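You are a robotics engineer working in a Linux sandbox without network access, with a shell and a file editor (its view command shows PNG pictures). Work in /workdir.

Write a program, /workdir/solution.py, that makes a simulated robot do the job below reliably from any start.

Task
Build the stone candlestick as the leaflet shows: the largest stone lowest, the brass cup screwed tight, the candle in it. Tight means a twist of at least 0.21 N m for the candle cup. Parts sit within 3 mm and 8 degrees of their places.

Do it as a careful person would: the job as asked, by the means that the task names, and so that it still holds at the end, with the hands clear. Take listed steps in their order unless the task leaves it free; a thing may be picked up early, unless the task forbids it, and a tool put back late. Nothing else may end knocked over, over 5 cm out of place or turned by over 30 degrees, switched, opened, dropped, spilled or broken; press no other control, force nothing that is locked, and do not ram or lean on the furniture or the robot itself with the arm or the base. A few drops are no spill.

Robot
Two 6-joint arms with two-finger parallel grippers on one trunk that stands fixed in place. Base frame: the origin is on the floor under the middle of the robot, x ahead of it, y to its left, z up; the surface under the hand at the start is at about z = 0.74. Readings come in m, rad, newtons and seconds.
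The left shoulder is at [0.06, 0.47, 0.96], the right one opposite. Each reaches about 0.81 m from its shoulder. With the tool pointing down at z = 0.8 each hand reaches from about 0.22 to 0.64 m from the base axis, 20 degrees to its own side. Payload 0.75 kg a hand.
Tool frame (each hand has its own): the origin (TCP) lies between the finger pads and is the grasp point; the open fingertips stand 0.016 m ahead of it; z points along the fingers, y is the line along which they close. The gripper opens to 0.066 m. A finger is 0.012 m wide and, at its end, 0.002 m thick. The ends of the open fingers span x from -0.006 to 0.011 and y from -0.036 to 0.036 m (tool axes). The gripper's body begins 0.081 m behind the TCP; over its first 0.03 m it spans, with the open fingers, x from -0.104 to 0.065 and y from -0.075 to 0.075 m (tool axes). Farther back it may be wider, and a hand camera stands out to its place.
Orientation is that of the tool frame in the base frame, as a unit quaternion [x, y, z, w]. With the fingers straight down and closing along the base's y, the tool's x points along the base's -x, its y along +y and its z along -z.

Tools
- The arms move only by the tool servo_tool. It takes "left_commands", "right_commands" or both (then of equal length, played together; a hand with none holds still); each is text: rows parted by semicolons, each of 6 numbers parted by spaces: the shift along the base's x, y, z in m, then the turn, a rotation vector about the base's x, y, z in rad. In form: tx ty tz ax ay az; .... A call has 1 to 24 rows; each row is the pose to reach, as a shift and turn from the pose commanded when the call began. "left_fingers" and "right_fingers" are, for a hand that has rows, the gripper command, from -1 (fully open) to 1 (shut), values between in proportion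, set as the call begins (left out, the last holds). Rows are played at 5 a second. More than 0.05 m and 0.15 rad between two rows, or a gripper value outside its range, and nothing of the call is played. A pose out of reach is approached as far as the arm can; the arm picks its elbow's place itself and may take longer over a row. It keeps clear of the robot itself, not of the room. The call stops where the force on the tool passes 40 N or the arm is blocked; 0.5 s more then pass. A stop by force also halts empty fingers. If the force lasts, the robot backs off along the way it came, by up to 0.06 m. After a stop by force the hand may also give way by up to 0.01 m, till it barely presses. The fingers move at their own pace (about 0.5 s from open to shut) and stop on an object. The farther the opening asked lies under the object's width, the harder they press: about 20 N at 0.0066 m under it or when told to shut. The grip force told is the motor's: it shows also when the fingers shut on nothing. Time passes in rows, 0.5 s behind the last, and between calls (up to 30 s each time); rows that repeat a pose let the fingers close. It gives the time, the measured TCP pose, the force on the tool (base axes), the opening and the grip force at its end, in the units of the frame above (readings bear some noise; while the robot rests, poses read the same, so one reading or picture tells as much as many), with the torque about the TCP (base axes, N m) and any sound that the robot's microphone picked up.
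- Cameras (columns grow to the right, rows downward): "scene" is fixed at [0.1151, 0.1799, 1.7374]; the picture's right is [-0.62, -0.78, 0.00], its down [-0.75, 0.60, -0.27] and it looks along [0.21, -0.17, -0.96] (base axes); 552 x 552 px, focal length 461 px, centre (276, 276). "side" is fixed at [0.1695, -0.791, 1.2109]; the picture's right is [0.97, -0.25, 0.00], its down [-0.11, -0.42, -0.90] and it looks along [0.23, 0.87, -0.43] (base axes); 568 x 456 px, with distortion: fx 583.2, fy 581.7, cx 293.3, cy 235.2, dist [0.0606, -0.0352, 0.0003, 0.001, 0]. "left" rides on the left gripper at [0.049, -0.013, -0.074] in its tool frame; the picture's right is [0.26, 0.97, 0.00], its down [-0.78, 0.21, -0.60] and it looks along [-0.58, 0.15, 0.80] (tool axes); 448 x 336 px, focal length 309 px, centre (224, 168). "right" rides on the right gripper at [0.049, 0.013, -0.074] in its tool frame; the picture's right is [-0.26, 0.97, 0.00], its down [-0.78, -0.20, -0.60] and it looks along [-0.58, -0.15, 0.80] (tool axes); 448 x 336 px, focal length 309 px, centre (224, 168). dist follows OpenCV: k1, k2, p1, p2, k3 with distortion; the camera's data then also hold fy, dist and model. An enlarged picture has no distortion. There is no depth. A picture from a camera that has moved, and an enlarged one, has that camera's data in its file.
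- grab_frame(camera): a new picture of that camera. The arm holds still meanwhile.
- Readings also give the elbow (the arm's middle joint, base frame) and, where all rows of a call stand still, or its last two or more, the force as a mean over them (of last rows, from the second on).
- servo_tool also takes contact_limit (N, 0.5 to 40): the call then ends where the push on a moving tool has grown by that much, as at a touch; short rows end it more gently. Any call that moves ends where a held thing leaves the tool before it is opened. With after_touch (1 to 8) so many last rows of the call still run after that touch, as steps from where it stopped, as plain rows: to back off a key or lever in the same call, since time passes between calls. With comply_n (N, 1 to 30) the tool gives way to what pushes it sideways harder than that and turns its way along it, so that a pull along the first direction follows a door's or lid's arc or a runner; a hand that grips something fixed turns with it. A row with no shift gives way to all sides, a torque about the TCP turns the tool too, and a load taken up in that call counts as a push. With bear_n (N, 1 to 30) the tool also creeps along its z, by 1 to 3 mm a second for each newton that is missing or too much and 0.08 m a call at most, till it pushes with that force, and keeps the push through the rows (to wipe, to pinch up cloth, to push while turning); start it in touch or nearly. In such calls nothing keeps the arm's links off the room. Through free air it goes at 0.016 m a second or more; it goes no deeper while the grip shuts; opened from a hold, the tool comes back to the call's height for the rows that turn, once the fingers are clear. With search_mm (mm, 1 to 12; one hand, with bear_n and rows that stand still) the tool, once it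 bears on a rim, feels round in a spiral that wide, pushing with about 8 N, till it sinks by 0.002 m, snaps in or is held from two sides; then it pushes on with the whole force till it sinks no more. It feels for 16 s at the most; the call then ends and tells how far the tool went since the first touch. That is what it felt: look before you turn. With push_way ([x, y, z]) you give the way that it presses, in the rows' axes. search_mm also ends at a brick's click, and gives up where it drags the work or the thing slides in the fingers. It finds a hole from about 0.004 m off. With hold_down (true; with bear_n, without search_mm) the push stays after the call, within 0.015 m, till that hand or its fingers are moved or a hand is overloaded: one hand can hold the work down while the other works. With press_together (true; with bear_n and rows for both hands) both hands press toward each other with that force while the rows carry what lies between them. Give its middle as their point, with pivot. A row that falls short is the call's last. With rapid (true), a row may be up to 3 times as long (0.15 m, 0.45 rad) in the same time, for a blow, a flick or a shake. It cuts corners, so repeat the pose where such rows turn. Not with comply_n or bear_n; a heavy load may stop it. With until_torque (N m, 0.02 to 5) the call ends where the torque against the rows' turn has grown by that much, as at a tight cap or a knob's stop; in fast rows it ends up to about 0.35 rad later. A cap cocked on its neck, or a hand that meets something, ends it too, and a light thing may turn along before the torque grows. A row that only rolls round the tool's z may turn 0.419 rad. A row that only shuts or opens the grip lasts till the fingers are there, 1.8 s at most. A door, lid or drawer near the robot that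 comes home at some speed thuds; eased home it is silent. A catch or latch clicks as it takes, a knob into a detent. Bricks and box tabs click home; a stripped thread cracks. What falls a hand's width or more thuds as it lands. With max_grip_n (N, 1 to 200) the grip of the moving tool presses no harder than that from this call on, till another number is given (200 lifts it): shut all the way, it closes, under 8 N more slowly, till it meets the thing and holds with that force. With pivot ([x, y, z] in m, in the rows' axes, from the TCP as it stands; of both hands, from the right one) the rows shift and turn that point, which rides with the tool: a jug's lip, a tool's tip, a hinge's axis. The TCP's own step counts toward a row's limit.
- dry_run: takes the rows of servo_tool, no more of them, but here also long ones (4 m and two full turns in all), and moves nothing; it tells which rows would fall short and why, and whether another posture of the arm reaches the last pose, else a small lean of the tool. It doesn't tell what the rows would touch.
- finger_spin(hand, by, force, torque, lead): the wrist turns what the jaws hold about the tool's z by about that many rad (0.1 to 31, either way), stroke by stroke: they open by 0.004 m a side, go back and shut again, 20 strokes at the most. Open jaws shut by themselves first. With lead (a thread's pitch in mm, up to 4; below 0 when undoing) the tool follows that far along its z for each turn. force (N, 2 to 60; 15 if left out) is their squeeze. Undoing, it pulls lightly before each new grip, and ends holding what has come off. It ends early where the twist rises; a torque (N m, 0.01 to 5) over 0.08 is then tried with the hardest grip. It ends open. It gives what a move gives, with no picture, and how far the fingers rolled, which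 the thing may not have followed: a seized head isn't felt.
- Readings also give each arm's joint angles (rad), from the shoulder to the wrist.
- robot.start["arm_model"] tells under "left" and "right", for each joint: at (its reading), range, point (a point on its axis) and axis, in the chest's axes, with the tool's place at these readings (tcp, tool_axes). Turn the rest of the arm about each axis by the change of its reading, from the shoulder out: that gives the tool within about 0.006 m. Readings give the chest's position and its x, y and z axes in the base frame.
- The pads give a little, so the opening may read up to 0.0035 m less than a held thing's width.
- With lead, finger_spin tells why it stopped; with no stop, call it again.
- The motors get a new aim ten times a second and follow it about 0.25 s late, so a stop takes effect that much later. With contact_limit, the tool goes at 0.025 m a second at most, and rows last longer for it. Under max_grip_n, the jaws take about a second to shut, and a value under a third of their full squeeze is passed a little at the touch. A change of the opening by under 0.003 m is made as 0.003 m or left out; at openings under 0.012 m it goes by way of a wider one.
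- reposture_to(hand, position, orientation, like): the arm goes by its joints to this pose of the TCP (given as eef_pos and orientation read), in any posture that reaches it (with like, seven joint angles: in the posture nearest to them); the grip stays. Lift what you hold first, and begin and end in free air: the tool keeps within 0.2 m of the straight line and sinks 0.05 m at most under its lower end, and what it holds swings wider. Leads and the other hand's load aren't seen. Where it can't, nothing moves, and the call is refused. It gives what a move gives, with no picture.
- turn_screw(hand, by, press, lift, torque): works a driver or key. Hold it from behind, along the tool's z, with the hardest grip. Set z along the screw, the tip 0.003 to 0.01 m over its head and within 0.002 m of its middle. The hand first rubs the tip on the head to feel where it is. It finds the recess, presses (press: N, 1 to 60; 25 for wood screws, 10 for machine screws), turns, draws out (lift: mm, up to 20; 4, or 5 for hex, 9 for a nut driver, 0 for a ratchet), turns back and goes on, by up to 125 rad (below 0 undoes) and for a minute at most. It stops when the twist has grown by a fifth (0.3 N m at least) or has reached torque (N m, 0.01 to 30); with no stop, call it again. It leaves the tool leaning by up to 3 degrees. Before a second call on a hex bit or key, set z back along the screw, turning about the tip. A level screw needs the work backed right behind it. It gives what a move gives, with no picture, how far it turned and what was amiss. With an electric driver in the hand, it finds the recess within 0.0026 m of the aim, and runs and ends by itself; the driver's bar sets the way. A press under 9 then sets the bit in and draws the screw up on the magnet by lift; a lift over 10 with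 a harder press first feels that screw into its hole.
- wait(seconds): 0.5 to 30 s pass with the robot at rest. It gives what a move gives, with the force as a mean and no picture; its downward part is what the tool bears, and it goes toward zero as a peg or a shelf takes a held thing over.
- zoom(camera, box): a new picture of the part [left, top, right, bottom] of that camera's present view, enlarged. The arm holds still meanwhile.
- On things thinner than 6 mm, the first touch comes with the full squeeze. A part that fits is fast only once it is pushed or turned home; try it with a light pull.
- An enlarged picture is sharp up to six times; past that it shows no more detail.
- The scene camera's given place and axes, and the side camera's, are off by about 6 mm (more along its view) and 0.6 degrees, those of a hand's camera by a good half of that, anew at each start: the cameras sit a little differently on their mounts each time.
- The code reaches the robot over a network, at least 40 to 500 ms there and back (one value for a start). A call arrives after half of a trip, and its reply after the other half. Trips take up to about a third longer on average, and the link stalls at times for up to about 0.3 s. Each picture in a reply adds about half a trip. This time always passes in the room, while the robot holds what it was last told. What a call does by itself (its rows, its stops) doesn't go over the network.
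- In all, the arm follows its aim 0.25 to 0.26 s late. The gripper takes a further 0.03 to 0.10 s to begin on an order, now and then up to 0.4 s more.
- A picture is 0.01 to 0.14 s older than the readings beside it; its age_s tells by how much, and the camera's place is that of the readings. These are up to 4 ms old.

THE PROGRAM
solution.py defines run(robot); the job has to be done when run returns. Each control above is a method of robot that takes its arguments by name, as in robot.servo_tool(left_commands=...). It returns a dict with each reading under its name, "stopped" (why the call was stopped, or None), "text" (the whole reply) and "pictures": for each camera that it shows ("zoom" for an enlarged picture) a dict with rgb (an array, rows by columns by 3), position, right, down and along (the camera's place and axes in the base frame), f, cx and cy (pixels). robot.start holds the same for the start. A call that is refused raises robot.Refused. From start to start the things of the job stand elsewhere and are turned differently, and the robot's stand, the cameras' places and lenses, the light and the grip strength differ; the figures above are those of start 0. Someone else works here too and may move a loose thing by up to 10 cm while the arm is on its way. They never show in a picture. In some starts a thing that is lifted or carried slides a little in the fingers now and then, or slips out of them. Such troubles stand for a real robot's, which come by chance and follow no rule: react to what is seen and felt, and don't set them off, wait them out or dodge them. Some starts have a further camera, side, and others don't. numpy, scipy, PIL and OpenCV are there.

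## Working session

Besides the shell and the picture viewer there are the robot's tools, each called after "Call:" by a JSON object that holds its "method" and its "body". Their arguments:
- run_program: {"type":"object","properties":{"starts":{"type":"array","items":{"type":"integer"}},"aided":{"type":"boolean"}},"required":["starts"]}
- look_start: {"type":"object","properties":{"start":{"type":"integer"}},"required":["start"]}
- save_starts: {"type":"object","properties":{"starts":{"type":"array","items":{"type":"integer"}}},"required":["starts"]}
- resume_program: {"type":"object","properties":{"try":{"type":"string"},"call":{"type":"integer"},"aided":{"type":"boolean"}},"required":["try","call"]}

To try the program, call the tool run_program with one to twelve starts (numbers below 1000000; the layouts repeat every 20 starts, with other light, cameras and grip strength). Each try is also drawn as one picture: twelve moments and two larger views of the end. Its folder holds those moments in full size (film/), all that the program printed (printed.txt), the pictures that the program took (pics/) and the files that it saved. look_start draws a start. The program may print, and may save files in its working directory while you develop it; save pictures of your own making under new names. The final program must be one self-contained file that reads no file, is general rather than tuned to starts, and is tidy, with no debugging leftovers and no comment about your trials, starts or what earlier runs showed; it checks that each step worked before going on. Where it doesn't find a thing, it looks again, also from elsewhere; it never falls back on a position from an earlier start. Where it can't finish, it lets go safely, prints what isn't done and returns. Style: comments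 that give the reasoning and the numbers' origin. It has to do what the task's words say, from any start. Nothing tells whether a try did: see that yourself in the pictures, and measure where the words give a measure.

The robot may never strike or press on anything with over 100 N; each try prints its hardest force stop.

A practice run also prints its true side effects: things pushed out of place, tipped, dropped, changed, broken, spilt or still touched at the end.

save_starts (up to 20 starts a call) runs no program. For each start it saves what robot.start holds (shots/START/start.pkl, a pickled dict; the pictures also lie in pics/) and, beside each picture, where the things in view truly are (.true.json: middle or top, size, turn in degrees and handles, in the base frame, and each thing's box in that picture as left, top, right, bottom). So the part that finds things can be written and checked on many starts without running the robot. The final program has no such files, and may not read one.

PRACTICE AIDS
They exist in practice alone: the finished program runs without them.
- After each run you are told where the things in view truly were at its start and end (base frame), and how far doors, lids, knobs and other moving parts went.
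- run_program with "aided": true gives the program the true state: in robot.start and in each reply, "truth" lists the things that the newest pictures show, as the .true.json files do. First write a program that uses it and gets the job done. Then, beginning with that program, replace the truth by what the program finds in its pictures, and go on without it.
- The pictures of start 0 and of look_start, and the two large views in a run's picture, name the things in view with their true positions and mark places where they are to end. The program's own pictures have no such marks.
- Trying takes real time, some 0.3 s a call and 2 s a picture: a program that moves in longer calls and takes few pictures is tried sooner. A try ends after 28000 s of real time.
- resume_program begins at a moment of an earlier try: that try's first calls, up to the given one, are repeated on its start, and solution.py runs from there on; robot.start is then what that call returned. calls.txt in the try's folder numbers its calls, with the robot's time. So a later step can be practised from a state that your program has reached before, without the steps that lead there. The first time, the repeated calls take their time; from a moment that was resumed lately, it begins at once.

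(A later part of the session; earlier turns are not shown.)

```bash
cd /workdir; cat src/a_geometry.py src/b_shapes.py src/c_vision.py
```

```text
"""Builds the stone candlestick.

The scene camera says roughly where the parts lie.  Everything fine is done with the hand cameras, by laying a
known outline of a part on the edges in a picture.  The plinth, seen from several sides, is also the gauge that
takes the joints' errors out of each arm's readings.  Each part is looked at, taken, measured again as it sits in
the fingers, brought over the rod and let down; then it is checked that it is on.

Poses are 4 x 4 matrices; lengths are in metres and angles in radians.
"""
import contextlib
import copy
import itertools

import cv2
import numpy as np
from scipy.linalg import block_diag
from scipy.optimize import least_squares
from scipy.spatial.transform import Rotation

TABLE = 0.74                    # height of the table top, from the task sheet
UP = np.array([0.0, 0.0, 1.0])
DOWN = np.diag([-1.0, 1.0, -1.0])       # the tool's axes with the fingers down and the camera toward the robot


class Trouble(Exception):
    """A step did not work; the caller looks again and starts the step anew."""


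# ------------------------------------------------------------------------------------------------- geometry

def norm(v):
    return np.linalg.norm(v, axis=-1)


def unit(v):
    return v / np.maximum(norm(v), 1e-12)[..., None]


def wrap(angle):
    return (angle + np.pi) % (2 * np.pi) - np.pi


def turn(x=0.0, y=0.0, z=0.0):
    """The rotation matrix of a rotation vector."""
    return cv2.Rodrigues(np.array([x, y, z], float))[0]


def turn_of(matrix):
    return Rotation.from_matrix(matrix[:3, :3]).as_rotvec()


def turn_between(a, b):
    """The shortest rotation that takes the direction a to the direction b."""
    axis = np.cross(a, b)
    return turn(*unit(axis) * np.arctan2(norm(axis), np.dot(a, b)))


def frame(place=(0, 0, 0), axes=np.eye(3)):
    pose = np.eye(4)
    pose[:3, :3], pose[:3, 3] = axes, place
    return pose


def inverse(pose):
    return frame(-pose[:3, :3].T @ pose[:3, 3], pose[:3, :3].T)


def carry(pose, points):
    return np.asarray(points, float) @ pose[:3, :3].T + pose[:3, 3]


def shifted(pose, by):
    return frame(pose[:3, 3] + by, pose[:3, :3])


def nudged(pose, step):
    """The pose shifted by step[:3] and turned about its own origin by step[3:]."""
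    return frame(pose[:3, 3] + step[:3], turn(*step[3:]) @ pose[:3, :3])


def step_between(start, end):
    """The step that nudges one pose to the other."""
    return np.r_[end[:3, 3] - start[:3, 3], turn_of(end[:3, :3] @ start[:3, :3].T)]


def heading(pose):
    return np.arctan2(pose[1, 0], pose[0, 0])


def lean(pose):
    """The angle between a pose's z axis and the vertical."""
    return np.arccos(np.clip(pose[2, 2], -1, 1))


def ring(count):
    """Unit vectors round the z axis."""
    angle = (np.arange(count) + 0.5) * 2 * np.pi / count
    return np.c_[np.cos(angle), np.sin(angle), np.zeros(count)]


def least(choices):
    """The choice whose first entry, its cost, is least; None if there is no choice."""
    return min(choices, key=lambda choice: choice[0], default=None)


# ------------------------------------------------------------------------------------------------- shapes
# A shape's outline(eye) gives, in the shape's own frame, points on the edges seen from the eye, for each the
# outward normal of the plane through the eye and that edge, and a kind: RIM for an edge of any sort, HOLE where
# the side that the normal points to is dark, LIT where it is bright.
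RIM, HOLE, LIT = 0, -1, 1
ROD_RADIUS, ROD_TOP, PLINTH_HALF, PLINTH_TOP = 0.004, 0.152, 0.065, 0.028      # heights above the table


def edge_normals(points, tangents, outward, eye):
    normals = unit(np.cross(tangents, points - eye))
    return normals * np.where((normals * outward).sum(-1) < 0, -1, 1)[..., None]


def joined(pieces):
    return (np.vstack([p[0] for p in pieces]), np.vstack([p[1] for p in pieces]),
            np.concatenate([np.full(len(p[0]), p[2]) for p in pieces]))


def box(low, high):
    return np.array(list(itertools.product(*zip(low, high))), float)


def block_outline(corners, eye, spacing, bevel=0.0):
    """Points and normals along the silhouette of a convex block, grown by the radius of its edges."""
    middle = corners.mean(0)
    rays = (corners - eye) @ turn_between(UP, unit(middle - eye))
    order = cv2.convexHull((rays[:, :2] / rays[:, 2:]).astype(np.float32), returnPoints=False)[:, 0]
    points, tangents = [], []
    for start, end in zip(corners[order], corners[np.roll(order, 1)]):
        count = max(int(norm(end - start) / spacing), 1)
        points.append(start + np.outer((np.arange(count) + 0.5) / count, end - start))
        tangents.append(np.tile(end - start, (count, 1)))
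    points = np.vstack(points)
    normals = edge_normals(points, np.vstack(tangents), points - middle, eye)
    return points + bevel * normals, normals


class Fingers:
    """The two fingers in the tool's frame, as wedges measured from the hand cameras' pictures."""
    tip = box((-0.0012, 0.0, 0.0156), (0.0086, 0.0020, 0.0156))[::2]        # y counts from the pad outward
    root = box((-0.0176, 0.0046, -0.03), (0.0178, 0.0221, -0.03))[::2]

    def __init__(self, gap):
        self.gap = gap

    def wedges(self, length=1.0):
        corners = np.vstack([self.tip, self.tip + length * (self.root - self.tip)]) + [0, self.gap / 2, 0]
        return corners, corners * [1, -1, 1]

    def outline(self, eye):
        pieces = []
        for wedge in self.wedges():
            points, normals = block_outline(wedge, eye, 0.002)
            free = points[:, 2] > -0.02         # further back the wedge runs into the finger's base
            pieces.append((points[free], normals[free], LIT))
        return joined(pieces)


class Rod:
    """The threaded rod from some height up, with its chamfered tip; the origin lies on the table under it."""
    radius, tip = 0.0038, 0.0031        # as it looks: the thread's grooves take a little off its 8 mm

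    def __init__(self, start, spacing):
        self.heights = np.arange(ROD_TOP - 0.002, start, -spacing)

    def outline(self, eye):
        axis = np.outer(self.heights, UP)
        across, out = unit(np.cross(UP, axis - eye)), ring(24)
        out = out[out @ unit(eye * [1, 1, 0]) < -0.3][:12 * len(axis)]      # the far side of the tip's face
        rim = out * self.tip + UP * ROD_TOP
        return joined([(axis + side * self.radius * across, side * across, RIM) for side in (-1, 1)]
                      + [(rim, edge_normals(rim, np.cross(UP, out), out, eye), RIM)])


class Plinth:
    """The slate block, which stands 2 mm off the table, with its rod; the origin lies on the table under the rod."""
    bevel = 0.003
    corners = box((bevel - PLINTH_HALF,) * 2 + (0.002 + bevel,), (PLINTH_HALF - bevel,) * 2 + (PLINTH_TOP - bevel,))
    half = np.array([PLINTH_HALF, PLINTH_HALF, 0.0])

    def __init__(self, built=PLINTH_TOP):
        self.built = built              # the height up to which parts cover the rod

    def skin(self):
        flat = np.linspace(-PLINTH_HALF, PLINTH_HALF, 17)
        top = [(x, y, PLINTH_TOP) for x in flat for y in flat]
        return np.vstack([top] + [ring(6) * ROD_RADIUS + UP * z for z in np.linspace(PLINTH_TOP, ROD_TOP, 30)])

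    def outline(self, eye):
        block = joined([(*block_outline(self.corners, eye, 0.005, self.bevel), LIT)])
        return tuple(map(np.concatenate, zip(block, Rod(self.built + 0.004, 0.004).outline(eye))))


class Stone:
    """A drilled pebble; the origin is the middle of its hole, z runs along the hole and y across its least width.

    A convex body is given by how far it reaches in each direction.  Seen from above, that is an ellipse's reach
    times a Fourier series (waves: the factors of cos 0, sin 0, cos a, sin a, ... in thousandths).  Seen from the
    side, all five stones have the same profile: a polynomial in the direction's steepness, from 0 to 1.
    """
    profile, mouth = (-1.62, 4.62, -5.38, 2.36, 0, 1), 0.00487

    def __init__(self, half, waves):
        self.half, self.waves = np.array(half) / 1000, (np.reshape(waves, (-1, 2)) @ [0.001, -0.001j])[::-1]

    def reach(self, directions):
        x, y, z = np.moveaxis(directions * self.half, -1, 0)
        plan = np.hypot(x, y) * np.polyval(self.waves, np.exp(1j * np.arctan2(y, x))).real
        return np.hypot(plan, z) * np.polyval(self.profile, np.arctan2(np.abs(z), plan) * 2 / np.pi)

    def touch(self, directions):
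        """The surface points that have these normals: the gradient of the reach."""
        steps = np.eye(3) * 1e-4
        return (self.reach(directions[:, None] + steps) - self.reach(directions[:, None] - steps)) / 2e-4

    def skin(self):
        return self.touch(np.vstack([unit((ring(32) + UP * z) / self.half) for z in (-9, -2, -0.6, 0, 0.6, 2, 9)]))

    def outline(self, eye):
        # Normals are spread evenly on the sphere that the ellipsoid is a stretched copy of, then leaned toward
        # the eye until their tangent planes pass through it.
        toward = unit(eye / self.half)
        around = ring(72) @ turn_between(UP, toward).T
        leaning = np.zeros((len(around), 1))
        for _ in range(4):
            normals = (around + leaning * toward) / self.half
            leaning = leaning + ((self.reach(normals) - normals @ eye) / norm(eye / self.half))[:, None]
        normals = unit((around + leaning * toward) / self.half)
        pieces = [(self.touch(normals), normals, RIM)]
        if abs(unit(eye)[2]) > 0.35:        # seen more flatly, the hole's mouth is a mere shade
            out = ring(16)
            rim = out * self.mouth + UP * (self.half[2] - 0.0004) * np.sign(eye[2])
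            pieces.append((rim, edge_normals(rim, np.cross(UP, out), -out, eye), HOLE))
        return joined(pieces)


class Turned:
    """A turned part, given by its cross-section: corners (radius, height) in mm, anticlockwise, about an origin
    on the axis at half height.  Of a plain part only the silhouette counts, less the foot, which a socket hides."""
    cell = 0.0001

    def __init__(self, section, plain=False):
        self.section, self.plain = np.array(section) / 1000, plain
        self.half = np.array([self.section[:, 0].max()] * 2 + [self.section[:, 1].max()])
        self.solid = np.zeros((int(2 * self.half[2] / self.cell) + 5, int(self.half[0] / self.cell) + 5), np.uint8)
        cv2.fillPoly(self.solid, [np.round(self.cells(self.section)).astype(np.int32)], 1)
        self.solid = cv2.erode(self.solid, np.ones((3, 3)))

    def cells(self, places):
        return (places + [0, self.half[2]]) / self.cell + [0, 1]

    def reach(self, directions):
        return (np.stack([norm(directions[..., :2]), directions[..., 2]], -1) @ self.section.T).max(-1)

    def skin(self):
        ends = zip(self.section, np.roll(self.section, 1, 0))
        places = np.vstack([np.linspace(a, b, int(norm(b - a) / 0.006) + 1, endpoint=False) for a, b in ends])
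        return np.vstack([ring(int(radius / 0.001) + 1) * radius + UP * height for radius, height in places])

    def in_sight(self, points, eye):
        path = points[:, None] + unit(eye - points)[:, None] * np.geomspace(0.0004, 0.07, 50)[:, None]
        cells = self.cells(np.stack([norm(path[..., :2]), path[..., 2]], -1)).round().astype(int)
        cells = np.clip(cells, 0, np.array(self.solid.shape[::-1]) - 1)
        return ~self.solid[cells[..., 1], cells[..., 0]].any(1)

    def outline(self, eye):
        sides = np.roll(self.section, -1, 0) - self.section
        faces = unit(sides[:, ::-1] * [1, -1])      # outward normals of the sides that begin at each corner
        pieces = []
        for (radius, height), side, face, last in zip(self.section, sides, faces, np.roll(faces, 1, 0)):
            if radius > 0.003 and not (self.plain and height < 0):
                out = ring(max(int(radius / 0.00035), 24))
                points = out * radius + UP * height
                facing = [((out * f[0] + UP * f[1]) * (eye - points)).sum(-1) > 0 for f in (face, last)]
                keep = (facing[0] != facing[1]) if self.plain else (facing[0] | facing[1])
                points, out = points[keep], out[keep]
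                pieces.append((points, edge_normals(points, np.cross(UP, out), out, eye)))
            # An outer wall's silhouette lies where its normal is square to the line of sight.
            cosine = (radius + face[1] * (height - eye[2]) / max(face[0], 1e-6)) / max(norm(eye[:2]), 1e-6)
            if face[0] > 0.1 and radius > 0.003 and abs(cosine) < 0.95:
                count = np.clip(int(norm(side) / 0.002), 1, 12)     # a long shaft must not outweigh its ends
                along = [radius, height] + np.outer((np.arange(count) + 0.5) / count, side)
                for angle in np.arctan2(eye[1], eye[0]) + np.arccos(cosine) * np.array([-1, 1]):
                    basis = np.array([[np.cos(angle), np.sin(angle), 0], UP])
                    pieces.append((along @ basis, np.tile(face @ basis, (count, 1))))
        points, normals, kinds = joined([(*piece, RIM) for piece in pieces])
        keep = self.in_sight(points, eye)
        return points[keep], normals[keep], kinds[keep]


# ------------------------------------------------------------------------------------------------- pictures

def camera_pose(picture):
    axes = np.array([picture["right"], picture["down"], picture["along"]], float).T
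    return frame(picture["position"], Rotation.from_matrix(axes).as_matrix())


def sample(image, pixels):
    """The image's values at these places; a pixel's middle lies at +0.5."""
    flat = (pixels.reshape(len(pixels), -1, 2) - 0.5).astype(np.float32)
    values = cv2.remap(image, flat[..., 0], flat[..., 1], cv2.INTER_LINEAR, borderMode=cv2.BORDER_REPLICATE)
    return values.reshape(pixels.shape[:-1] + image.shape[2:])


class View:
    """A picture with its camera's pose, and a mask of the pixels that nothing is known to hide."""

    def __init__(self, picture, pose):
        self.rgb = np.asarray(picture["rgb"])[..., :3]
        self.image = cv2.GaussianBlur(self.rgb.astype(np.float32), (0, 0), 0.8)
        self.pose, self.focal, self.centre = pose, picture["f"], np.array([picture["cx"], picture["cy"]])
        self.open = np.ones(self.rgb.shape[:2], np.float32)
        self.open[:3] = self.open[-3:] = self.open[:, :3] = self.open[:, -3:] = 0

    @property
    def eye(self):
        return self.pose[:3, 3]

    def pixels(self, points):
        local = carry(inverse(self.pose), points)
        return self.centre + self.focal * local[..., :2] / np.maximum(local[..., 2:], 0.005)

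    def hide(self, points, margin=3):
        """Masks the convex hull of these points."""
        hull = cv2.convexHull(np.clip(self.pixels(points), -9000, 9000).astype(np.int32))
        cv2.fillConvexPoly(self.open, hull, 0)
        cv2.polylines(self.open, [hull], True, 0, 2 * margin)

    def without(self, *bodies):
        """A copy of the view with these sets of points hidden."""
< truncated lines 336-339 >
...points)
        return view

    def sites(self, points, normals):
        """Where edge points fall, which way their edges face there, and the pixels to a metre that way."""
        pixels = self.pixels(points)
        facing = (self.pixels(points + 1e-5 * normals) - pixels) / 1e-5
        return pixels, unit(facing), norm(facing)

    def edges(self, pixels, facing, kinds, reach):
        """The likeliest edge within reach (pixels) of each site: how far out it lies and its contrast."""
        offsets = np.arange(-reach - 1.5, reach + 1.6, 0.5)
        line = pixels[:, None] + facing[:, None] * offsets[:, None]
        sideways = facing[:, None, ::-1] * [1, -1]
        profile = sum(sample(self.image, line + k * sideways) for k in (-1.5, 0, 1.5)) / 3
        slope, offsets = profile[:, 2:] - profile[:, :-2], offsets[1:-1]
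        strength = np.where(kinds[:, None] == RIM, norm(slope) / 3 ** 0.5, slope.mean(-1) * kinds[:, None])
        # Contrast is taken against the local brightness, so that dark and bright pictures count alike.
        contrast = strength / (profile[:, 1:-1].mean(-1) + 30) * sample(self.open, line[:, 1:-1])
        peak = (strength[:, 1:-1] >= strength[:, :-2]) & (strength[:, 1:-1] >= strength[:, 2:])
        rank = np.sqrt(np.maximum(contrast[:, 1:-1], 0)) * peak * np.exp(-0.5 * (offsets[1:-1] / reach) ** 2)
        rows, best = np.arange(len(pixels)), rank.argmax(1) + 1
        before, at, after = strength[rows, best - 1], strength[rows, best], strength[rows, best + 1]
        fine = np.clip(0.25 * (before - after) / np.minimum(before - 2 * at + after, -1e-6), -0.25, 0.25)
        return offsets[best] + fine, contrast[rows, best] * (rank.max(1) > 0)


class Fit:
    """A shape laid on the edges in one or more views.

    doubt gives the standard deviations of the guess along and about the three axes, and capture how far off its
    outline may lie.  With play, each view may see the shape shifted by about so much, and swollen by half of it.
    pose is the result, spread its covariance, and match the share of the outline in sight that lies on an edge
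    (matches has it for each view).
    """

    def __init__(self, shape, guess, views, doubt, capture=0.004, play=1e-6):
        self.pose, slack = guess, np.zeros((len(views), 4))
        prior = np.diag(1 / np.square(np.r_[doubt, np.tile([play, play, play, play / 2], len(views))]))
        # The search narrows to 2 px, or to 0.4 mm in a close view, where the shapes are the coarser of the two.
        pixel = np.array([norm(view.eye - guess[:3, 3]) / view.focal for view in views])
        last = np.maximum(2 * pixel, 0.0004)
        rounds = 4 + int(2 * np.log2(max(capture / last.min(), 1)))
        for reaches in [*np.geomspace(np.maximum(capture, last), last, rounds), last]:
            shared, own, misses, contrast = zip(*(self.measure(shape, *each) for each in zip(views, reaches, slack)))
            owner = np.repeat(np.arange(len(views)), [len(each) for each in misses])
            slopes = np.c_[np.vstack(shared), block_diag(*own)]
            misses, contrast = np.hstack(misses), np.hstack(contrast)
            # Edges under a contrast of 1 % are grain; from 4 % on they are as good as they get.
            weights = np.clip((contrast - 0.01) / 0.03, 0, 1) / (last[owner] / 5) ** 2
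            back, step = np.r_[step_between(self.pose, guess), -slack.ravel()], np.zeros(len(prior))
            for share in (2, 3, 4, 4):
                robust = weights / (1 + ((misses - slopes @ step) * share / reaches[owner]) ** 2)
                information = slopes.T @ (slopes * robust[:, None]) + prior
                step = np.linalg.solve(information, slopes.T @ (robust * misses) + prior @ back)
            self.pose, slack = nudged(self.pose, step[:6]), slack + step[6:].reshape(-1, 4)
        self.spread, self.seen = np.linalg.inv(information)[:6, :6], len(misses)
        close = np.exp(-0.5 * ((misses - slopes @ step) / (0.4 * last[owner])) ** 2)
        close *= np.clip((contrast - 0.005) / 0.01, 0, 1)
        self.match = close.sum() / max(self.seen, 30)
        self.matches = [close[owner == index].sum() / max((owner == index).sum(), 20) for index in range(len(views))]

    def measure(self, shape, view, reach, slack):
        """For the outline's points in sight: how they move with the pose and with the slack, how far out the
        nearest edge lies, and its contrast."""
        points, normals, kinds = shape.outline(carry(inverse(self.pose), view.eye))
        arms, normals = points @ self.pose[:3, :3].T, normals @ self.pose[:3, :3].T
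        pixels, facing, scales = view.sites(arms + self.pose[:3, 3] + slack[:3] + slack[3] * normals, normals)
        offsets, contrast = view.edges(pixels, facing, kinds, round(min(reach * np.median(scales), 60)))
        seen = sample(view.open, pixels) > 0.99
        return (np.c_[normals, np.cross(arms, normals)][seen], np.c_[normals, np.ones(len(normals))][seen],
                (offsets / scales)[seen], contrast[seen])


# ------------------------------------------------------------------------------------------------- finding things
# Colours are compared as tones: the logarithms of brightness, red over green and green over blue, each taken
# against the table's wood in the same picture.  That takes out the light and the camera's cast.
BOARD_TONE, BOARD_HEIGHT = np.array([-0.10, -0.37, -0.31]), 0.008
CELL, UNSEEN = 0.002, 9
GRID = np.stack(np.meshgrid(np.arange(0.18, 0.76, CELL), np.arange(-0.66, 0.66, CELL), indexing="ij"), -1)


def tones(rgb):
    red, green, blue = np.moveaxis(np.log(rgb + 8.0), -1, 0)
    return np.stack([(red + green + blue) / 3, red - green, green - blue], -1)


def cell_of(points):
    index = np.round((np.asarray(points)[..., :2] - GRID[0, 0]) / CELL).astype(int)
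    return tuple(np.moveaxis(np.clip(index, 0, np.array(GRID.shape[:2]) - 1), -1, 0))


def disc_mean(values, radius):
    size = 2 * round(radius / CELL) + 1
    disc = cv2.getStructuringElement(cv2.MORPH_ELLIPSE, (size, size)).astype(np.float32)
    return cv2.filter2D(values.astype(np.float32), -1, disc / disc.sum())


def ring_mean(values, inner, outer):
    return (disc_mean(values, outer) * outer ** 2 - disc_mean(values, inner) * inner ** 2) / (outer ** 2 - inner ** 2)


def grown(mask, radius):
    return disc_mean(mask, radius) > 1e-3


def cells_within(points):
    """The cells of GRID inside the convex hull of these points, seen from above."""
    mask = np.zeros(GRID.shape[:2], np.uint8)
    corners = np.round((np.asarray(points)[:, 1::-1] - GRID[0, 0, ::-1]) / CELL).astype(np.int32)
    return cv2.fillConvexPoly(mask, cv2.convexHull(corners), 1) > 0


def likeness(tone, wanted, spread):
    return np.exp(-0.5 * np.square((tone - wanted) / spread).sum(-1))


def wood_tone(view):
    """The table's tone in a view.  Between its front edge and the leaflet nearly all is wood or blue board."""
    places = GRID[cell_of([0.27, 0])[0]:cell_of([0.58, 0])[0]:2, ::2]
    pixels = view.pixels(np.dstack([places, np.full(places.shape[:2], TABLE)]))
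    ground = tones(sample(view.image, pixels))[sample(view.open, pixels) > 0.99]
    if len(ground) < 50:
        ground = tones(view.image[::8, ::8]).reshape(-1, 3)
    ground = ground[ground[:, 0] > np.percentile(ground[:, 0], 80) - 0.4]
    return np.median(ground - np.outer(ground[:, 1] + ground[:, 2] < -0.1, BOARD_TONE), axis=0)


class Look:
    """Views taken at one time, which can be laid flat on GRID at any height."""

    def __init__(self, views):
        self.views, self.woods, self.layers = views, [wood_tone(view) for view in views], {}

    def flat(self, height):
        """Each cell's tone, and the number of the view that gave it or -1."""
        if height not in self.layers:
            points, nearest = np.dstack([GRID, np.full(GRID.shape[:2], height)]), np.full(GRID.shape[:2], np.inf)
            tone, source = np.full(points.shape, UNSEEN, np.float32), np.full(GRID.shape[:2], -1)
            for index, view in enumerate(self.views):
                pixels = view.pixels(points)
                off_middle = norm(pixels - np.array(view.rgb.shape[1::-1]) / 2)
                better = (sample(view.open, pixels) > 0.99) & (off_middle < nearest)
                tone[better] = tones(sample(view.image, pixels)[better]) - self.woods[index]
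                source[better], nearest[better] = index, off_middle[better]
            self.layers[height] = tone, source
        return self.layers[height]


class Part:
    """One thing of the kit.  rest is the height of its origin above the table as it is laid out, hold the height
    above its origin where the fingers meet it, dip how far below its foot their tips may reach, and rise how far
    above its foot the next part's foot comes to sit."""

    def __init__(self, name, shape, tone, spread, rest, hold=0.0, dip=-0.001, rise=None):
        self.name, self.shape, self.tone, self.spread, self.rest = name, shape, tone, spread, rest
        self.skin, self.half = shape.skin(), shape.half
        self.hold, self.dip, self.rise = hold, dip, rise or 2 * shape.half[2]
        self.pose, self.built = None, False
        self.handled = False            # once it has been picked up, it may lie any way round

    def place(self, pose):
        """Notes where it lies.  The collar and the stones are as good upside down, a stone as its mirror image.
        A turned part has no heading of its own, so its y axis is taken level."""
        if pose[2, 2] < 0 and (isinstance(self.shape, Stone) or self.name == "collar"):
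            pose, self.skin = pose @ frame(axes=turn(x=np.pi)), self.skin * [1, -1, -1]
            if isinstance(self.shape, Stone):
                self.shape.waves = self.shape.waves.conj()
        if isinstance(self.shape, Turned):
            pose = frame(pose[:3, 3], turn(z=np.arctan2(pose[1, 2], pose[0, 2])) @ turn(y=lean(pose)))
        self.pose = pose

    def resting(self, place, floor):
        """Its pose when it has come to rest at a place, on a floor of that height."""
        axes = turn(z=heading(self.pose)) if lean(self.pose) < 0.5 else self.pose[:3, :3]
        return frame([*place[:2], floor - (self.skin @ axes[2]).min()], axes)

    def stances(self, fallen):
        """The ways it may be turned, as it is laid out or after a fall."""
        if isinstance(self.shape, Plinth):
            return [turn(z=a) for a in np.arange(4) * np.pi / 8]
        if isinstance(self.shape, Stone):
            return [turn(z=a) @ turn(x=np.pi * fallen) for a in np.arange(8) * np.pi / 4]
        if not fallen:
            return [np.eye(3)]
        lying = [turn(z=a) @ turn(y=np.pi / 2) for a in np.arange(16) * np.pi / 8]
        return [turn(x=np.pi)] + (lying if self.half[2] > 0.01 else [])

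    def doubt(self, across, height):
        """Standard deviations for a Fit.  As laid out, only a stone is apt to lie askew, on a board's edge."""
        tilt = 0.08 if self.handled or isinstance(self.shape, Stone) else 0.003
        return [across, across, height, tilt, tilt, 0.3]

    def candidates(self, tone, allowed):
        """The cells where the map looks most like this part: its colour inside, another one around it."""
        like = likeness(tone, self.tone, self.spread)
        # The stack may cover the plinth's middle.
        body = ring_mean(like, *self.half[1] * np.array((0.75, 1) if isinstance(self.shape, Plinth) else (0, 0.85)))
        outer = 1.1 * self.half[0] + 0.004
        around = ring_mean(np.maximum(like, 0.5 * (tone[..., 0] == UNSEEN)), outer, outer + 0.01)
        score = np.maximum(body - around, 0)
        if isinstance(self.shape, Stone):       # the dark hole gives away even the stone of the table's colour
            shade = np.minimum(tone[..., 0], 0.5)
            score += body * np.clip(disc_mean(shade, 0.01) - disc_mean(shade, 0.002), 0, 1)
        score = score * allowed
        for _ in range(5):
            cell = np.unravel_index(score.argmax(), score.shape)
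            if score[cell] < 0.08:
                return
            yield cell
            score[norm(GRID - GRID[cell]) < 1.3 * self.half[1]] = 0

    def rate(self, fit, view, wood):
        """Gives a Fit its merit: the outline's match, lessened where little of the outline is in sight, where
        the inside lacks this part's colour, and where that colour goes on outside."""
        points = carry(fit.pose, self.shape.outline(carry(inverse(fit.pose), view.eye))[0])
        hull = cv2.convexHull(np.clip(view.pixels(points), -9000, 9000).astype(np.int32))
        inside, band = np.zeros((2,) + view.open.shape, np.uint8)
        cv2.fillConvexPoly(inside, hull, 1)
        cv2.polylines(band, [hull], True, 1, min(int(0.016 * view.focal / norm(view.eye - fit.pose[:3, 3])) + 1, 99))
        within, beyond = (likeness(tones(view.image[(mask > 0) & (view.open > 0)]) - wood, self.tone, self.spread)
                          for mask in (inside, band > inside))
        within, beyond = within.sum() / max(len(within), 1), beyond.sum() / max(len(beyond), 1)
        beyond = max(beyond - likeness(np.zeros(3), self.tone, self.spread), 0)
        fit.merit = fit.match * min(2 * fit.seen / len(points), 1) * min(within / 0.35, 1) * (1 - beyond)
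        return fit

    def search(self, look, allowed, fallen=False, loose=False):
        """The best Fit of this part in the allowed cells, or None if nothing there passes for it.  fallen also
        tries it lying or upside down; loose is for a camera whose pose is not yet gauged."""
        doubt = self.doubt(0.01, 0.004)
        if loose or fallen:
            doubt = [0.02] * 3 + [0.06, 0.06, 0.3]
        level = TABLE + (0.02 if fallen or self.rest < 0.04 else self.rest)
        tone, source = look.flat(level)
        best = None
        for cell in self.candidates(tone, allowed & (source >= 0)):
            view, wood = look.views[source[cell]], look.woods[source[cell]]
            sight = np.r_[GRID[cell], level] - view.eye
            for axes in self.stances(False) + (self.stances(True) if fallen else []):
                height = TABLE + (np.abs(axes[2]) @ self.half + BOARD_HEIGHT / 2 if fallen else self.rest)
                spot = view.eye + sight * (max(height, TABLE + 0.02) - view.eye[2]) / sight[2]
                fit = Fit(self.shape, frame([*spot[:2], height], axes), [view], doubt, 0.006 + 0.08 * self.half[0])
                if best is None or fit.match > best.merit:
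                    best = max(filter(None, (best, self.rate(fit, view, wood))), key=lambda each: each.merit)
            if best.merit > 0.7:
                break
        return best if best and best.merit > 0.5 else None

    def find(self, look, allowed, beside=True):
        """Searches for it as it was laid out, beside the plinth; failing that, lying anyhow."""
        return not self.handled and self.search(look, allowed & beside) or self.search(look, allowed, fallen=True)
```

```bash
cd /workdir; cat src/c_vision2_kit.py src/d0_scene.py src/e_gauge.py src/f_hand.py
```

```text
def kit():
    """The plinth, and the parts in the leaflet's order.  Shapes and tones were measured from pictures of them."""
    def stone(name, tone, spread, half, waves):
        return Part(name, Stone(half, waves), tone, spread, half[2] / 1000 + BOARD_HEIGHT / 2)

    brass = (-0.6, 0.15, 0.75), (0.9, 0.35, 0.3)
    return Part("plinth", Plinth(), (-0.65, -0.10, -0.19), (0.17, 0.06, 0.06), 0.0), [
        stone("grey stone", (-0.27, -0.1, -0.19), (0.15, 0.05, 0.06), (44.1, 28.1, 12),
              (1002, 0, 21, -15, -2, 4, 26, 24, -3, -2, -5, 1, 1, -2)),
        stone("white stone", (0.14, -0.06, -0.11), (0.12, 0.05, 0.05), (38.5, 26.6, 11),
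              (996, 0, -24, -14, 2, -3, 18, -18, 5, 0, -11, 9, -3, 1)),
        stone("red stone", (-0.68, 0.47, 0), (0.25, 0.15, 0.08), (33.7, 23.5, 10.5),
              (1001, 0, 26, 9, -4, 0, 2, -38, -1, 0, 3, 0, 3, 1)),
        stone("tan stone", (-0.11, 0.01, 0.03), (0.15, 0.05, 0.06), (28.7, 21.5, 9.5),
              (1000, 0, 18, 31, -2, 4, 14, 31, 1, -1, -2, 3, 2, -2)),
        stone("black stone", (-1, -0.08, -0.17), (0.25, 0.08, 0.08), (23.6, 19, 9),
              (1000, 0, -13, -22, -3, 2, 7, 36, -2, 0, -6, 3, 3, -1)),
        Part("collar", Turned([(4.35, -5), (13.9, -5), (13.9, 5), (4.35, 5)]),
             (-0.7, 0.22, 0.07), (0.25, 0.1, 0.08), 0.021, dip=0.002),
        Part("drip dish", Turned([(4.35, -4.5), (25.3, -4.5), (27, 4.5), (25.3, 4.5), (24.2, -2.4), (4.35, -2.4)]),
             *brass, 0.0205, hold=0.0035, dip=0.004, rise=0.0021),
        Part("cup", Turned([(0, -17), (8.8, -17), (8.8, -4.2), (14.1, -4.2), (14.2, 17), (10.75, 17), (10.75, -3),
                            (0, -3)]), *brass, 0.025, hold=0.007, rise=0.014),
        Part("candle", Turned([(0, -50), (9.35, -50), (10.4, -45.4), (10.4, 32), (3.8, 42.2), (0.7, 44.4), (0.7, 50),
                               (0, 50)], plain=True), (-0.9, 0.95, -0.24), (0.35, 0.25, 0.12), 0.058, hold=-0.002)]


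# ------------------------------------------------------------------------------------------------- the table
# The front edge of the plate that the arms stand on.
BASE_PLATE = np.array([(0.18, y, z) for y in np.arange(-0.65, 0.65, 0.02) for z in (0.79, 0.82, 0.85)])
WORK_AREA = (GRID[..., 0] < 0.7) & (np.abs(GRID[..., 1]) < 0.62)


class Scene:
    """Where everything is, in the scene camera's frame; the arms are gauged to agree with it."""

    def __init__(self, robot):
        self.robot, self.whole = robot, robot.start["pictures"]["scene"]
        self.plinth, self.parts = kit()
        self.boards = self.ground = np.zeros(GRID.shape[:2], bool)
        self.clutter, self.random = [BASE_PLATE], np.random.default_rng(0)

    def tiles(self):
        """Three enlarged pictures that cover the work area, at about 1 mm to a pixel."""
        whole, size = View(self.whole, camera_pose(self.whole)), np.array(np.shape(self.whole["rgb"])[1::-1])
        views = []
        for right, left in ((-0.55, -0.1), (-0.22, 0.22), (0.1, 0.58)):
            corners = np.clip(whole.pixels(box((0.21, right, 0.76), (0.66, left, 0.76))), 0, size)
            half = size / 2 * np.clip((np.ptp(corners, axis=0) / size).max(), 0.2, 1)
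            middle = np.clip((corners.min(0) + corners.max(0)) / 2, half, size - half)
            picture = self.robot.zoom(camera="scene", box=[*map(float, middle - half), *map(float, middle + half)])
            views.append(View(picture["pictures"]["zoom"], camera_pose(picture["pictures"]["zoom"])))
        return Look(views)

    def shadow(self, part, eye, height):
        """The cells that a part covers when a picture from this eye is laid flat at this height."""
        points = carry(part.pose, part.skin)
        flat = eye + (points - eye) * ((height - eye[2]) / (points[:, 2:] - eye[2]))
        if part is self.plinth:
            low = part.skin[:, 2] < PLINTH_TOP + 0.001
            return cells_within(np.vstack([flat[low], points[low]])) | cells_within(flat[~low])
        return cells_within(flat)

    def ground_part(self, part, eye):
        """From a metre away a part's distance and tilt are less sure than the height of what it lies on."""
        def seen_at(height):
            return eye + (part.pose[:3, 3] - eye) * (height - eye[2]) / (part.pose[2, 3] - eye[2])

        if lean(part.pose) < 0.5 and not part.handled and isinstance(part.shape, Turned):    # on its peg or in its ring
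            part.pose = frame(seen_at(TABLE + part.rest))
            return
        above = part.resting(eye, 0.0)[2, 3]
        place = seen_at(TABLE + PLINTH_TOP + above)
        if self.floor(place) < TABLE + PLINTH_TOP:
            place = seen_at(TABLE + BOARD_HEIGHT / 2 + above)
        part.pose = part.resting(place, self.floor(place))

    def find_plinth(self, look, loose=False):
        """Notes where the plinth stands, and tells whether it was seen."""
        fit, eye = self.plinth.search(look, WORK_AREA, loose=loose), look.views[0].eye
        if fit:
            sight = fit.pose[:3, 3] - eye
            self.move_plinth(frame(eye + sight * (TABLE - eye[2]) / sight[2], turn(z=heading(fit.pose))))
        return fit is not None

    def survey(self, look, held):
        """Finds the loose parts again, the boards, and whatever else stands on the table."""
        for view in look.views: keep('tile', view)  # dev
        eye, free = look.views[0].eye, WORK_AREA.copy()
        beside, found = ~self.shadow(self.plinth, eye, TABLE + 0.02), []
        for part in self.parts:
            if not part.built and part is not held:
                part.pose, fit = None, part.find(look, free, beside)
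                if fit:
                    part.place(fit.pose)
                    found.append(part)
            if part.pose is not None:
                free &= ~self.shadow(part, eye, TABLE + 0.02)
        self.chart(look, eye)
        for part in found:
            self.ground_part(part, eye)

    def move_plinth(self, pose):
        """Gives the plinth a new pose, by the least turn that its four like sides allow; the stack goes along."""
        if self.plinth.pose is not None:
            pose = squared(pose, self.plinth.pose)
            for part in self.parts:
                if part.pose is not None and norm(part.pose[:2, 3] - self.plinth.pose[:2, 3]) < 0.005:
                    part.pose = pose @ inverse(self.plinth.pose) @ part.pose
        self.plinth.pose = pose

    def chart(self, look, eye):
        """Maps the boards, the bare ground that a part can be put on, and the clutter to keep away from."""
        tone, source = look.flat(TABLE + 0.004)
        parts = np.zeros(GRID.shape[:2], bool)
        for part in [self.plinth] + self.parts:
            if part.pose is not None:
                parts |= grown(self.shadow(part, eye, TABLE + 0.004), 0.006)
        blue = likeness(tone, BOARD_TONE - [0.08, 0, 0], (0.25, 0.07, 0.07)) > 0.2
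        self.boards = np.zeros_like(blue)
        for patch in patches(disc_mean(blue, 0.004) > 0.6, 0.008):
            corners = cv2.boxPoints(cv2.minAreaRect(GRID[patch].astype(np.float32)))
            self.boards |= grown(cells_within(corners), CELL)
        wood = disc_mean(likeness(tone, (-0.05, 0, 0), (0.16, 0.035, 0.045)) > 0.1, 0.006) > 0.5
        # Specks are shadows.
        self.ground = ~np.any(patches(disc_mean(wood | self.boards | parts, 0.006) < 0.5, 0.001), axis=0)
        # Before the table's front edge there is only the floor; what else is no ground stands on the table.
        other = ~self.ground & (source >= 0) & (GRID[..., 0] > 0.3)
        self.clutter = [BASE_PLATE]
        for patch in patches(disc_mean(other, 0.008) > 0.5, 0.001):
            patch = cells_within(GRID[patch])
            rim = GRID[::4, ::4][(patch & grown(~patch, 0.008))[::4, ::4]]
            # In the middle it is the leaflet, 0.27 m high and leaning back; at the sides lie low cloths.
            top, back = (0.27, 0.3) if np.abs(GRID[patch][:, 1]).min() < 0.25 else (0.07, 0.0)
            self.clutter += [np.c_[rim + [back * z, 0], np.full(len(rim), TABLE + z)] for z in np.arange(0, top, 0.02)]

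    def footprint(self, part):
        return cells_within(carry(part.pose, part.skin))

    def taken(self, but):
        """The cells under all parts but one."""
        return np.any([self.footprint(part) for part in [self.plinth] + self.parts
                       if part.pose is not None and part is not but], 0)

    def floor(self, points):
        """The height of what a thing at these places would lie on."""
        heights = BOARD_HEIGHT * self.boards[cell_of(points)]
        if self.plinth.pose is not None:
            local = (points[..., :2] - self.plinth.pose[:2, 3]) @ self.plinth.pose[:2, :2]
            heights = np.where(np.abs(local).max(-1) < PLINTH_HALF, PLINTH_TOP, heights)
        return TABLE + heights

    def obstacles(self, *without):
        return np.vstack(self.clutter + [carry(part.pose, part.skin) for part in [self.plinth] + self.parts
                                         if part.pose is not None and part not in without])


def squared(pose, like):
    """A pose, turned by the quarter turns that bring its heading nearest to another's."""
    return pose @ frame(axes=turn(z=round(wrap(heading(like) - heading(pose)) / (np.pi / 2)) * np.pi / 2))


def patches(mask, area):
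    """The connected pieces of a mask that have at least this area."""
    count, labels, stats, _ = cv2.connectedComponentsWithStats(mask.astype(np.uint8))
    return [labels == index for index in range(1, count) if stats[index, cv2.CC_STAT_AREA] * CELL ** 2 > area]


# ------------------------------------------------------------------------------------------------- gauging an arm

def aimed(arm, point, distance, axes):
    """The tool's pose with these axes that has a point in the middle of the camera's picture."""
    return frame(point - axes @ carry(arm.errors.mount, UP * distance), axes)


def viewpoints(arm, aim, count, distances, swing, lowest, trait):
    """Tool poses from which the camera sees a point, as unlike in some trait as the arm's reach allows.  They are
    drawn by chance, so a second try looks from elsewhere."""
    obstacles, random, poses = arm.scene.obstacles(), arm.scene.random, []
    for _ in range(80 * count):
        axes = turn(*random.uniform(-0.45, 0.45, 2)) @ turn(z=arm.bearing(aim) + random.uniform(-swing, swing)) @ DOWN
        pose = aimed(arm, aim, random.uniform(*distances), axes)
        if pose[2, 3] > lowest and arm.strain(pose) < 0.8:
            poses.append(pose)
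    traits, chosen = np.array([np.ravel(trait(pose)) for pose in poses]), []
    apart = 9 + norm(traits - traits.mean(0)) if poses else np.zeros(0)
    while len(chosen) < count and apart.max(initial=0) > 0:
        index = apart.argmax()
        if arm.room(poses[index], WIDE_OPEN, obstacles) > 0.03:
            chosen.append(poses[index])
            apart = np.minimum(apart, norm(traits - traits[index]))
        apart[index] = 0
    return sorted(chosen, key=lambda pose: arm.chain.angles(pose)[5])


def sight_plinth(plinth, view):
    """The plinth as one picture shows it, when the camera's own pose may be degrees off.  The block is fitted
    first.  That leaves the tilt unsure by a degree or two, so the rod is tried at several."""
    found = plinth.search(Look([view]), norm(GRID - plinth.pose[:2, 3]) < 0.08, loose=True)
    if found is None:
        return None
    doubt, middle = [0.02] * 3 + [0.1] * 3, frame(UP * 0.02)
    block = Fit(Plinth(ROD_TOP), squared(found.pose, plinth.pose), [view], doubt, 0.004).pose
    return max((Fit(plinth.shape, block @ middle @ frame(axes=turn(*tilt)) @ inverse(middle), [view], doubt, 0.002)
                for tilt in np.vstack([np.zeros(3), 0.02 * ring(6)])), key=lambda fit: fit.match)


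def gauge(arm):
    """Finds the arm's errors from pictures of the plinth, which has to stand still through all of them."""
    scene, plinth = arm.scene, arm.scene.plinth
    before, sightings, views = plinth.pose, [], []
    # The hand stays 6 cm over the rod's tip, in case the plinth is moved meanwhile.
    for pose in viewpoints(arm, plinth.pose[:3, 3] + UP * 0.05, 6, (0.24, 0.34), 1.5, TABLE + ROD_TOP + 0.06,
                           lambda pose: arm.chain.angles(pose) * [2, 2, 1, 1.5, 1.5, 0.7]):
        arm.travel(pose, 0.02, WIDE_OPEN)
        view = arm.look()
        views.append(View(dict(rgb=view.rgb, f=view.focal, cx=view.centre[0], cy=view.centre[1]), arm.errors.mount))
        keep('gauge', view, fit=plinth.pose)  # dev
        fit = sight_plinth(plinth, view)
        if fit and fit.match > 0.6:
            sightings.append((view.reading, view.pose, fit))
    arm.park()
    scene.find_plinth(scene.tiles())
    if norm(plinth.pose[:3, 3] - before[:3, 3]) > 0.003:
        raise Trouble("the plinth was moved while the arm was gauged")
    fingers = Fit(Fingers(arm.gap), np.eye(4), views, [0.004] * 3 + [0.008] * 3, 0.008)
    while len(sightings) >= 4 and fingers.match > 0.6:
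        errors, misses = arm.errors.fitted(fingers, sightings, before)
        if misses.max() < 5:        # in standard deviations; a good sighting has 1 to 3
            arm.errors = errors
            return misses
        sightings.pop(misses.argmax())
    raise Trouble(f"the {arm.side} camera's pictures of the plinth do not agree")


# ------------------------------------------------------------------------------------------------- taking hold
PAD = np.array([0.003, 0.0, 0.004])     # where a part is met, in the tool's frame: 12 mm behind the fingertips
PLAY = 0.0004                           # what is left of an arm's errors once it is gauged


def waist(part, closing):
    """The two points where fingers that close along this line in a part's frame meet it, and its width there."""
    ends = np.outer([1, -1], unit(closing * [1, 1, 0]))
    touches = part.shape.touch(ends) if isinstance(part.shape, Stone) else ends * part.half[1] + UP * part.hold
    return touches, part.shape.reach(ends).sum()


def opening(part, grip):
    return min(waist(part, grip[1, :3])[1] + 0.013, WIDE_OPEN)


def bite(part, grip):
    """How far the shorter reaching fingertip comes past the point where it meets a part."""
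    return Fingers.tip[0, 2] - carry(grip, waist(part, grip[1, :3])[0])[:, 2].max()


def holds(part):
    """The ways to hold a part, cheapest first: a cost, the hand's slant, and the part's pose in the tool's frame.
    A pitch above 0 lowers the camera's side of the hand.  A stone may be taken with a roll as well."""
    rolls, choices = (0, -0.15, 0.15, -0.3, 0.3) if isinstance(part.shape, Stone) else (0,), []
    for closing in np.arange(16) * np.pi / 8:
        touches, width = waist(part, turn(z=closing)[:, 0])
        middle, skew = touches.mean(0), abs((touches[0] - touches[1]) @ turn(z=closing)[:, 1])
        # Both points of touch have to lie on the pads, and the open fingers need 4 mm a side.
        if skew > 0.01 or width > WIDE_OPEN - 0.008:
            continue
        for pitch, roll in itertools.product((0, 0.15, 0.3, 0.45, 0.6, 0.8, -0.2, -0.4, -0.8), rolls):
            axes = turn(z=closing - np.pi / 2) @ turn(y=-pitch) @ turn(x=roll) @ DOWN
            # A part may slide, so it is held as deep as it allows.
            tool = frame(middle - axes @ PAD, axes)
            low = carry(tool, np.vstack(Fingers(width).wedges(0)))[:, 2].min() + part.half[2] + part.dip
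            cost = 2 * pitch ** 2 + 3 * abs(roll) + 200 * skew + 100 * (width - 2 * part.half[1])
            choices.append((cost, (pitch, roll), inverse(shifted(tool, axes[:, 2] * max(-low, 0) / axes[2, 2]))))
    return sorted(choices, key=lambda choice: choice[0])


def effort(arm, poses, gap, obstacles, least_room=0.001):
    """A cost for passing through some tool poses, from the joints' strain and the want of room; or infinity."""
    strain = max(arm.strain(pose) for pose in poses)
    room = min(arm.room(pose, gap, obstacles) for pose in poses) if strain < 1 else 0
    return 1.5 * strain ** 2 + least_room / room if room > least_room else np.inf


def above_ground(arm, tool, gap):
    """How far a tool pose has to be raised for the fingertips to clear what the part lies on."""
    return max(0.0014 - arm.room(tool, gap, np.zeros((0, 3))), 0)


def examine(arm, part):
    """Two close views from different sides give a part's place, its tilt, and which way round a stone lies.
    If it has been moved but is still in sight, it is looked at again where it now is."""
    ways = [np.eye(3)]
    if isinstance(part.shape, Stone) or part.handled:
        ways += [turn(*tilt) for tilt in 0.25 * ring(4)]
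    if isinstance(part.shape, Stone):
        ways = [turn(z=a) @ turn(x=b) @ way for way in ways for a in (0, np.pi) for b in (0, np.pi)[:1 + part.handled]]
    for _ in range(2):
        views = []
        for pose in viewpoints(arm, part.pose[:3, 3], 2, (0.17, 0.22), 0.7, part.pose[2, 3] + 0.06,
                               lambda pose: pose[:3, :3] @ arm.errors.mount[:3, 2]):
            arm.travel(pose, 0.02, WIDE_OPEN)
            views.append(arm.look())
        if not views:
            raise Trouble(f"the {part.name} lies where no hand can look at it")
        fit = max((Fit(part.shape, part.pose @ frame(axes=way), views, part.doubt(0.006, 0.004), 0.01, PLAY)
                   for way in ways), key=lambda each: each.match)
        trace('  examine', part.name, np.round(fit.matches, 2), st(part.pose, fit.pose), 'at', mm(fit.pose[:3, 3]), 'lean', np.degrees(lean(fit.pose)).round())  # dev
        for view in views: keep('exam', view, part=part.name, fit=fit.pose)  # dev
        if min(fit.matches) > 0.5:
            part.place(fit.pose)
            return
        fit = part.find(Look(views), norm(GRID - part.pose[:2, 3]) < 0.05)
        if not fit:
            break
        part.place(fit.pose)
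    raise Trouble(f"the {part.name} is not where it was")


def grasp(arm, part, grip, across=0.0025):
    """Comes down on a part, looking again on the way, and grips it.  The hand is put right while the fingertips
    are still above the part, and from there it goes straight down."""
    def miss():
        view = arm.look()
        # A wide search may take the inner edge of a rim for its outer one, so a narrow one is made as well.
        fit = max((Fit(part.shape, part.pose, [view], [0.002, 0.002, 0.0007, 0.01, 0.01, 0.05], capture, PLAY / 4)
                   for capture in (0.0015, 0.004)), key=lambda each: each.match)
        trace('  near', round(fit.match, 2), st(part.pose, fit.pose), 'pad', mm(carry(inverse(arm.pose) @ fit.pose @ inverse(grip), PAD) - PAD))  # dev
        keep('near', view, part=part.name, fit=fit.pose)  # dev
        if fit.match < 0.4:
            raise Trouble(f"the {part.name} is not where it was")
        part.pose = fit.pose
        return carry(part.pose @ inverse(grip), PAD) - carry(arm.pose, PAD)

    tips = carry(part.pose @ inverse(grip), Fingers.tip)[:, 2].min()
    over = carry(part.pose, part.skin)[:, 2].max() + 0.002 - tips
    arm.travel(shifted(part.pose @ inverse(grip), UP * (over + 0.01)), 0.008, opening(part, grip))
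    miss()
    # The closing fingers push the part to their middle; across them it stays where it is.
    allowed, ahead = np.array([across, 0.003, 0.003]), np.zeros(3)
    for attempt in range(4):
        target = part.pose @ inverse(grip)
        arm.land(shifted(target, UP * over + ahead), PAD, max(across / 2, 0.0007), 6)
        landed = carry(arm.pose, PAD) - ahead
        arm.settle(target[2, 3])
        # On the way down the hand strays by up to 2 mm, and much the same each time.
        ahead += (landed - carry(arm.pose, PAD)) * [1, 1, 0] / (attempt + 1)
        if (np.abs(miss() @ arm.pose[:3, :3]) < allowed * (1 + attempt / 3)).all():
            break
    else:
        raise Trouble(f"the fingers do not get round the {part.name}")
    grip = inverse(arm.pose) @ part.pose
    middle = carry(grip, waist(part, grip[1, :3])[0].mean(0))
    trace('  waist in tool', mm(middle))  # dev
    arm.held, arm.grip, part.pose, part.handled = part, shifted(grip, [0, -middle[1], 0]), None, True
    arm.fingers(0.0)


def in_hand(arm):
    """Measures how the part sits in the fingers.  Held at two points it may slide, or pivot about their line."""
    part = arm.held
    touches, width = waist(part, arm.grip[1, :3])
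    if arm.gap < width - 0.01:
        raise arm.lost()
    view, pivot, best = arm.look(), frame(carry(arm.grip, touches.mean(0))), None
    for angle, slide in itertools.product((0, -0.15, 0.15, -0.3, 0.3, -0.5, 0.5), (0, 0.005, 0.01, -0.005)):
        guess = view.tool @ pivot @ frame(axes=turn(y=angle)) @ inverse(pivot) @ arm.grip
        fit = Fit(part.shape, shifted(guess, -UP * slide), [view], [0.0015] * 3 + [0.06] * 3, 0.003, PLAY / 4)
        best = fit if best is None or fit.match > best.match + 0.03 else best
        if best.match > 0.85:
            break
    trace('  in hand', round(best.match, 2), st(arm.grip, inverse(view.tool) @ best.pose), 'gap', mm(arm.gap))  # dev
    keep('held', view, part=part.name, fit=best.pose)  # dev
    if best.match < 0.4:
        raise Trouble(f"the {part.name} does not sit in the fingers as it should")
    arm.grip = inverse(view.tool) @ best.pose
    return best.pose


def release(arm, top=0.0):
    """Opens the fingers, leaves the part where it is, and rises clear of it and of a top at some height."""
    part = arm.held
    if part:
        part.pose, arm.held = arm.pose @ arm.grip, None
        arm.fingers(opening(part, arm.grip))
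        arm.rise(max(top, part.pose[2, 3] + part.half[2]) + 0.035 - arm.pose[2, 3], 0.01)
```

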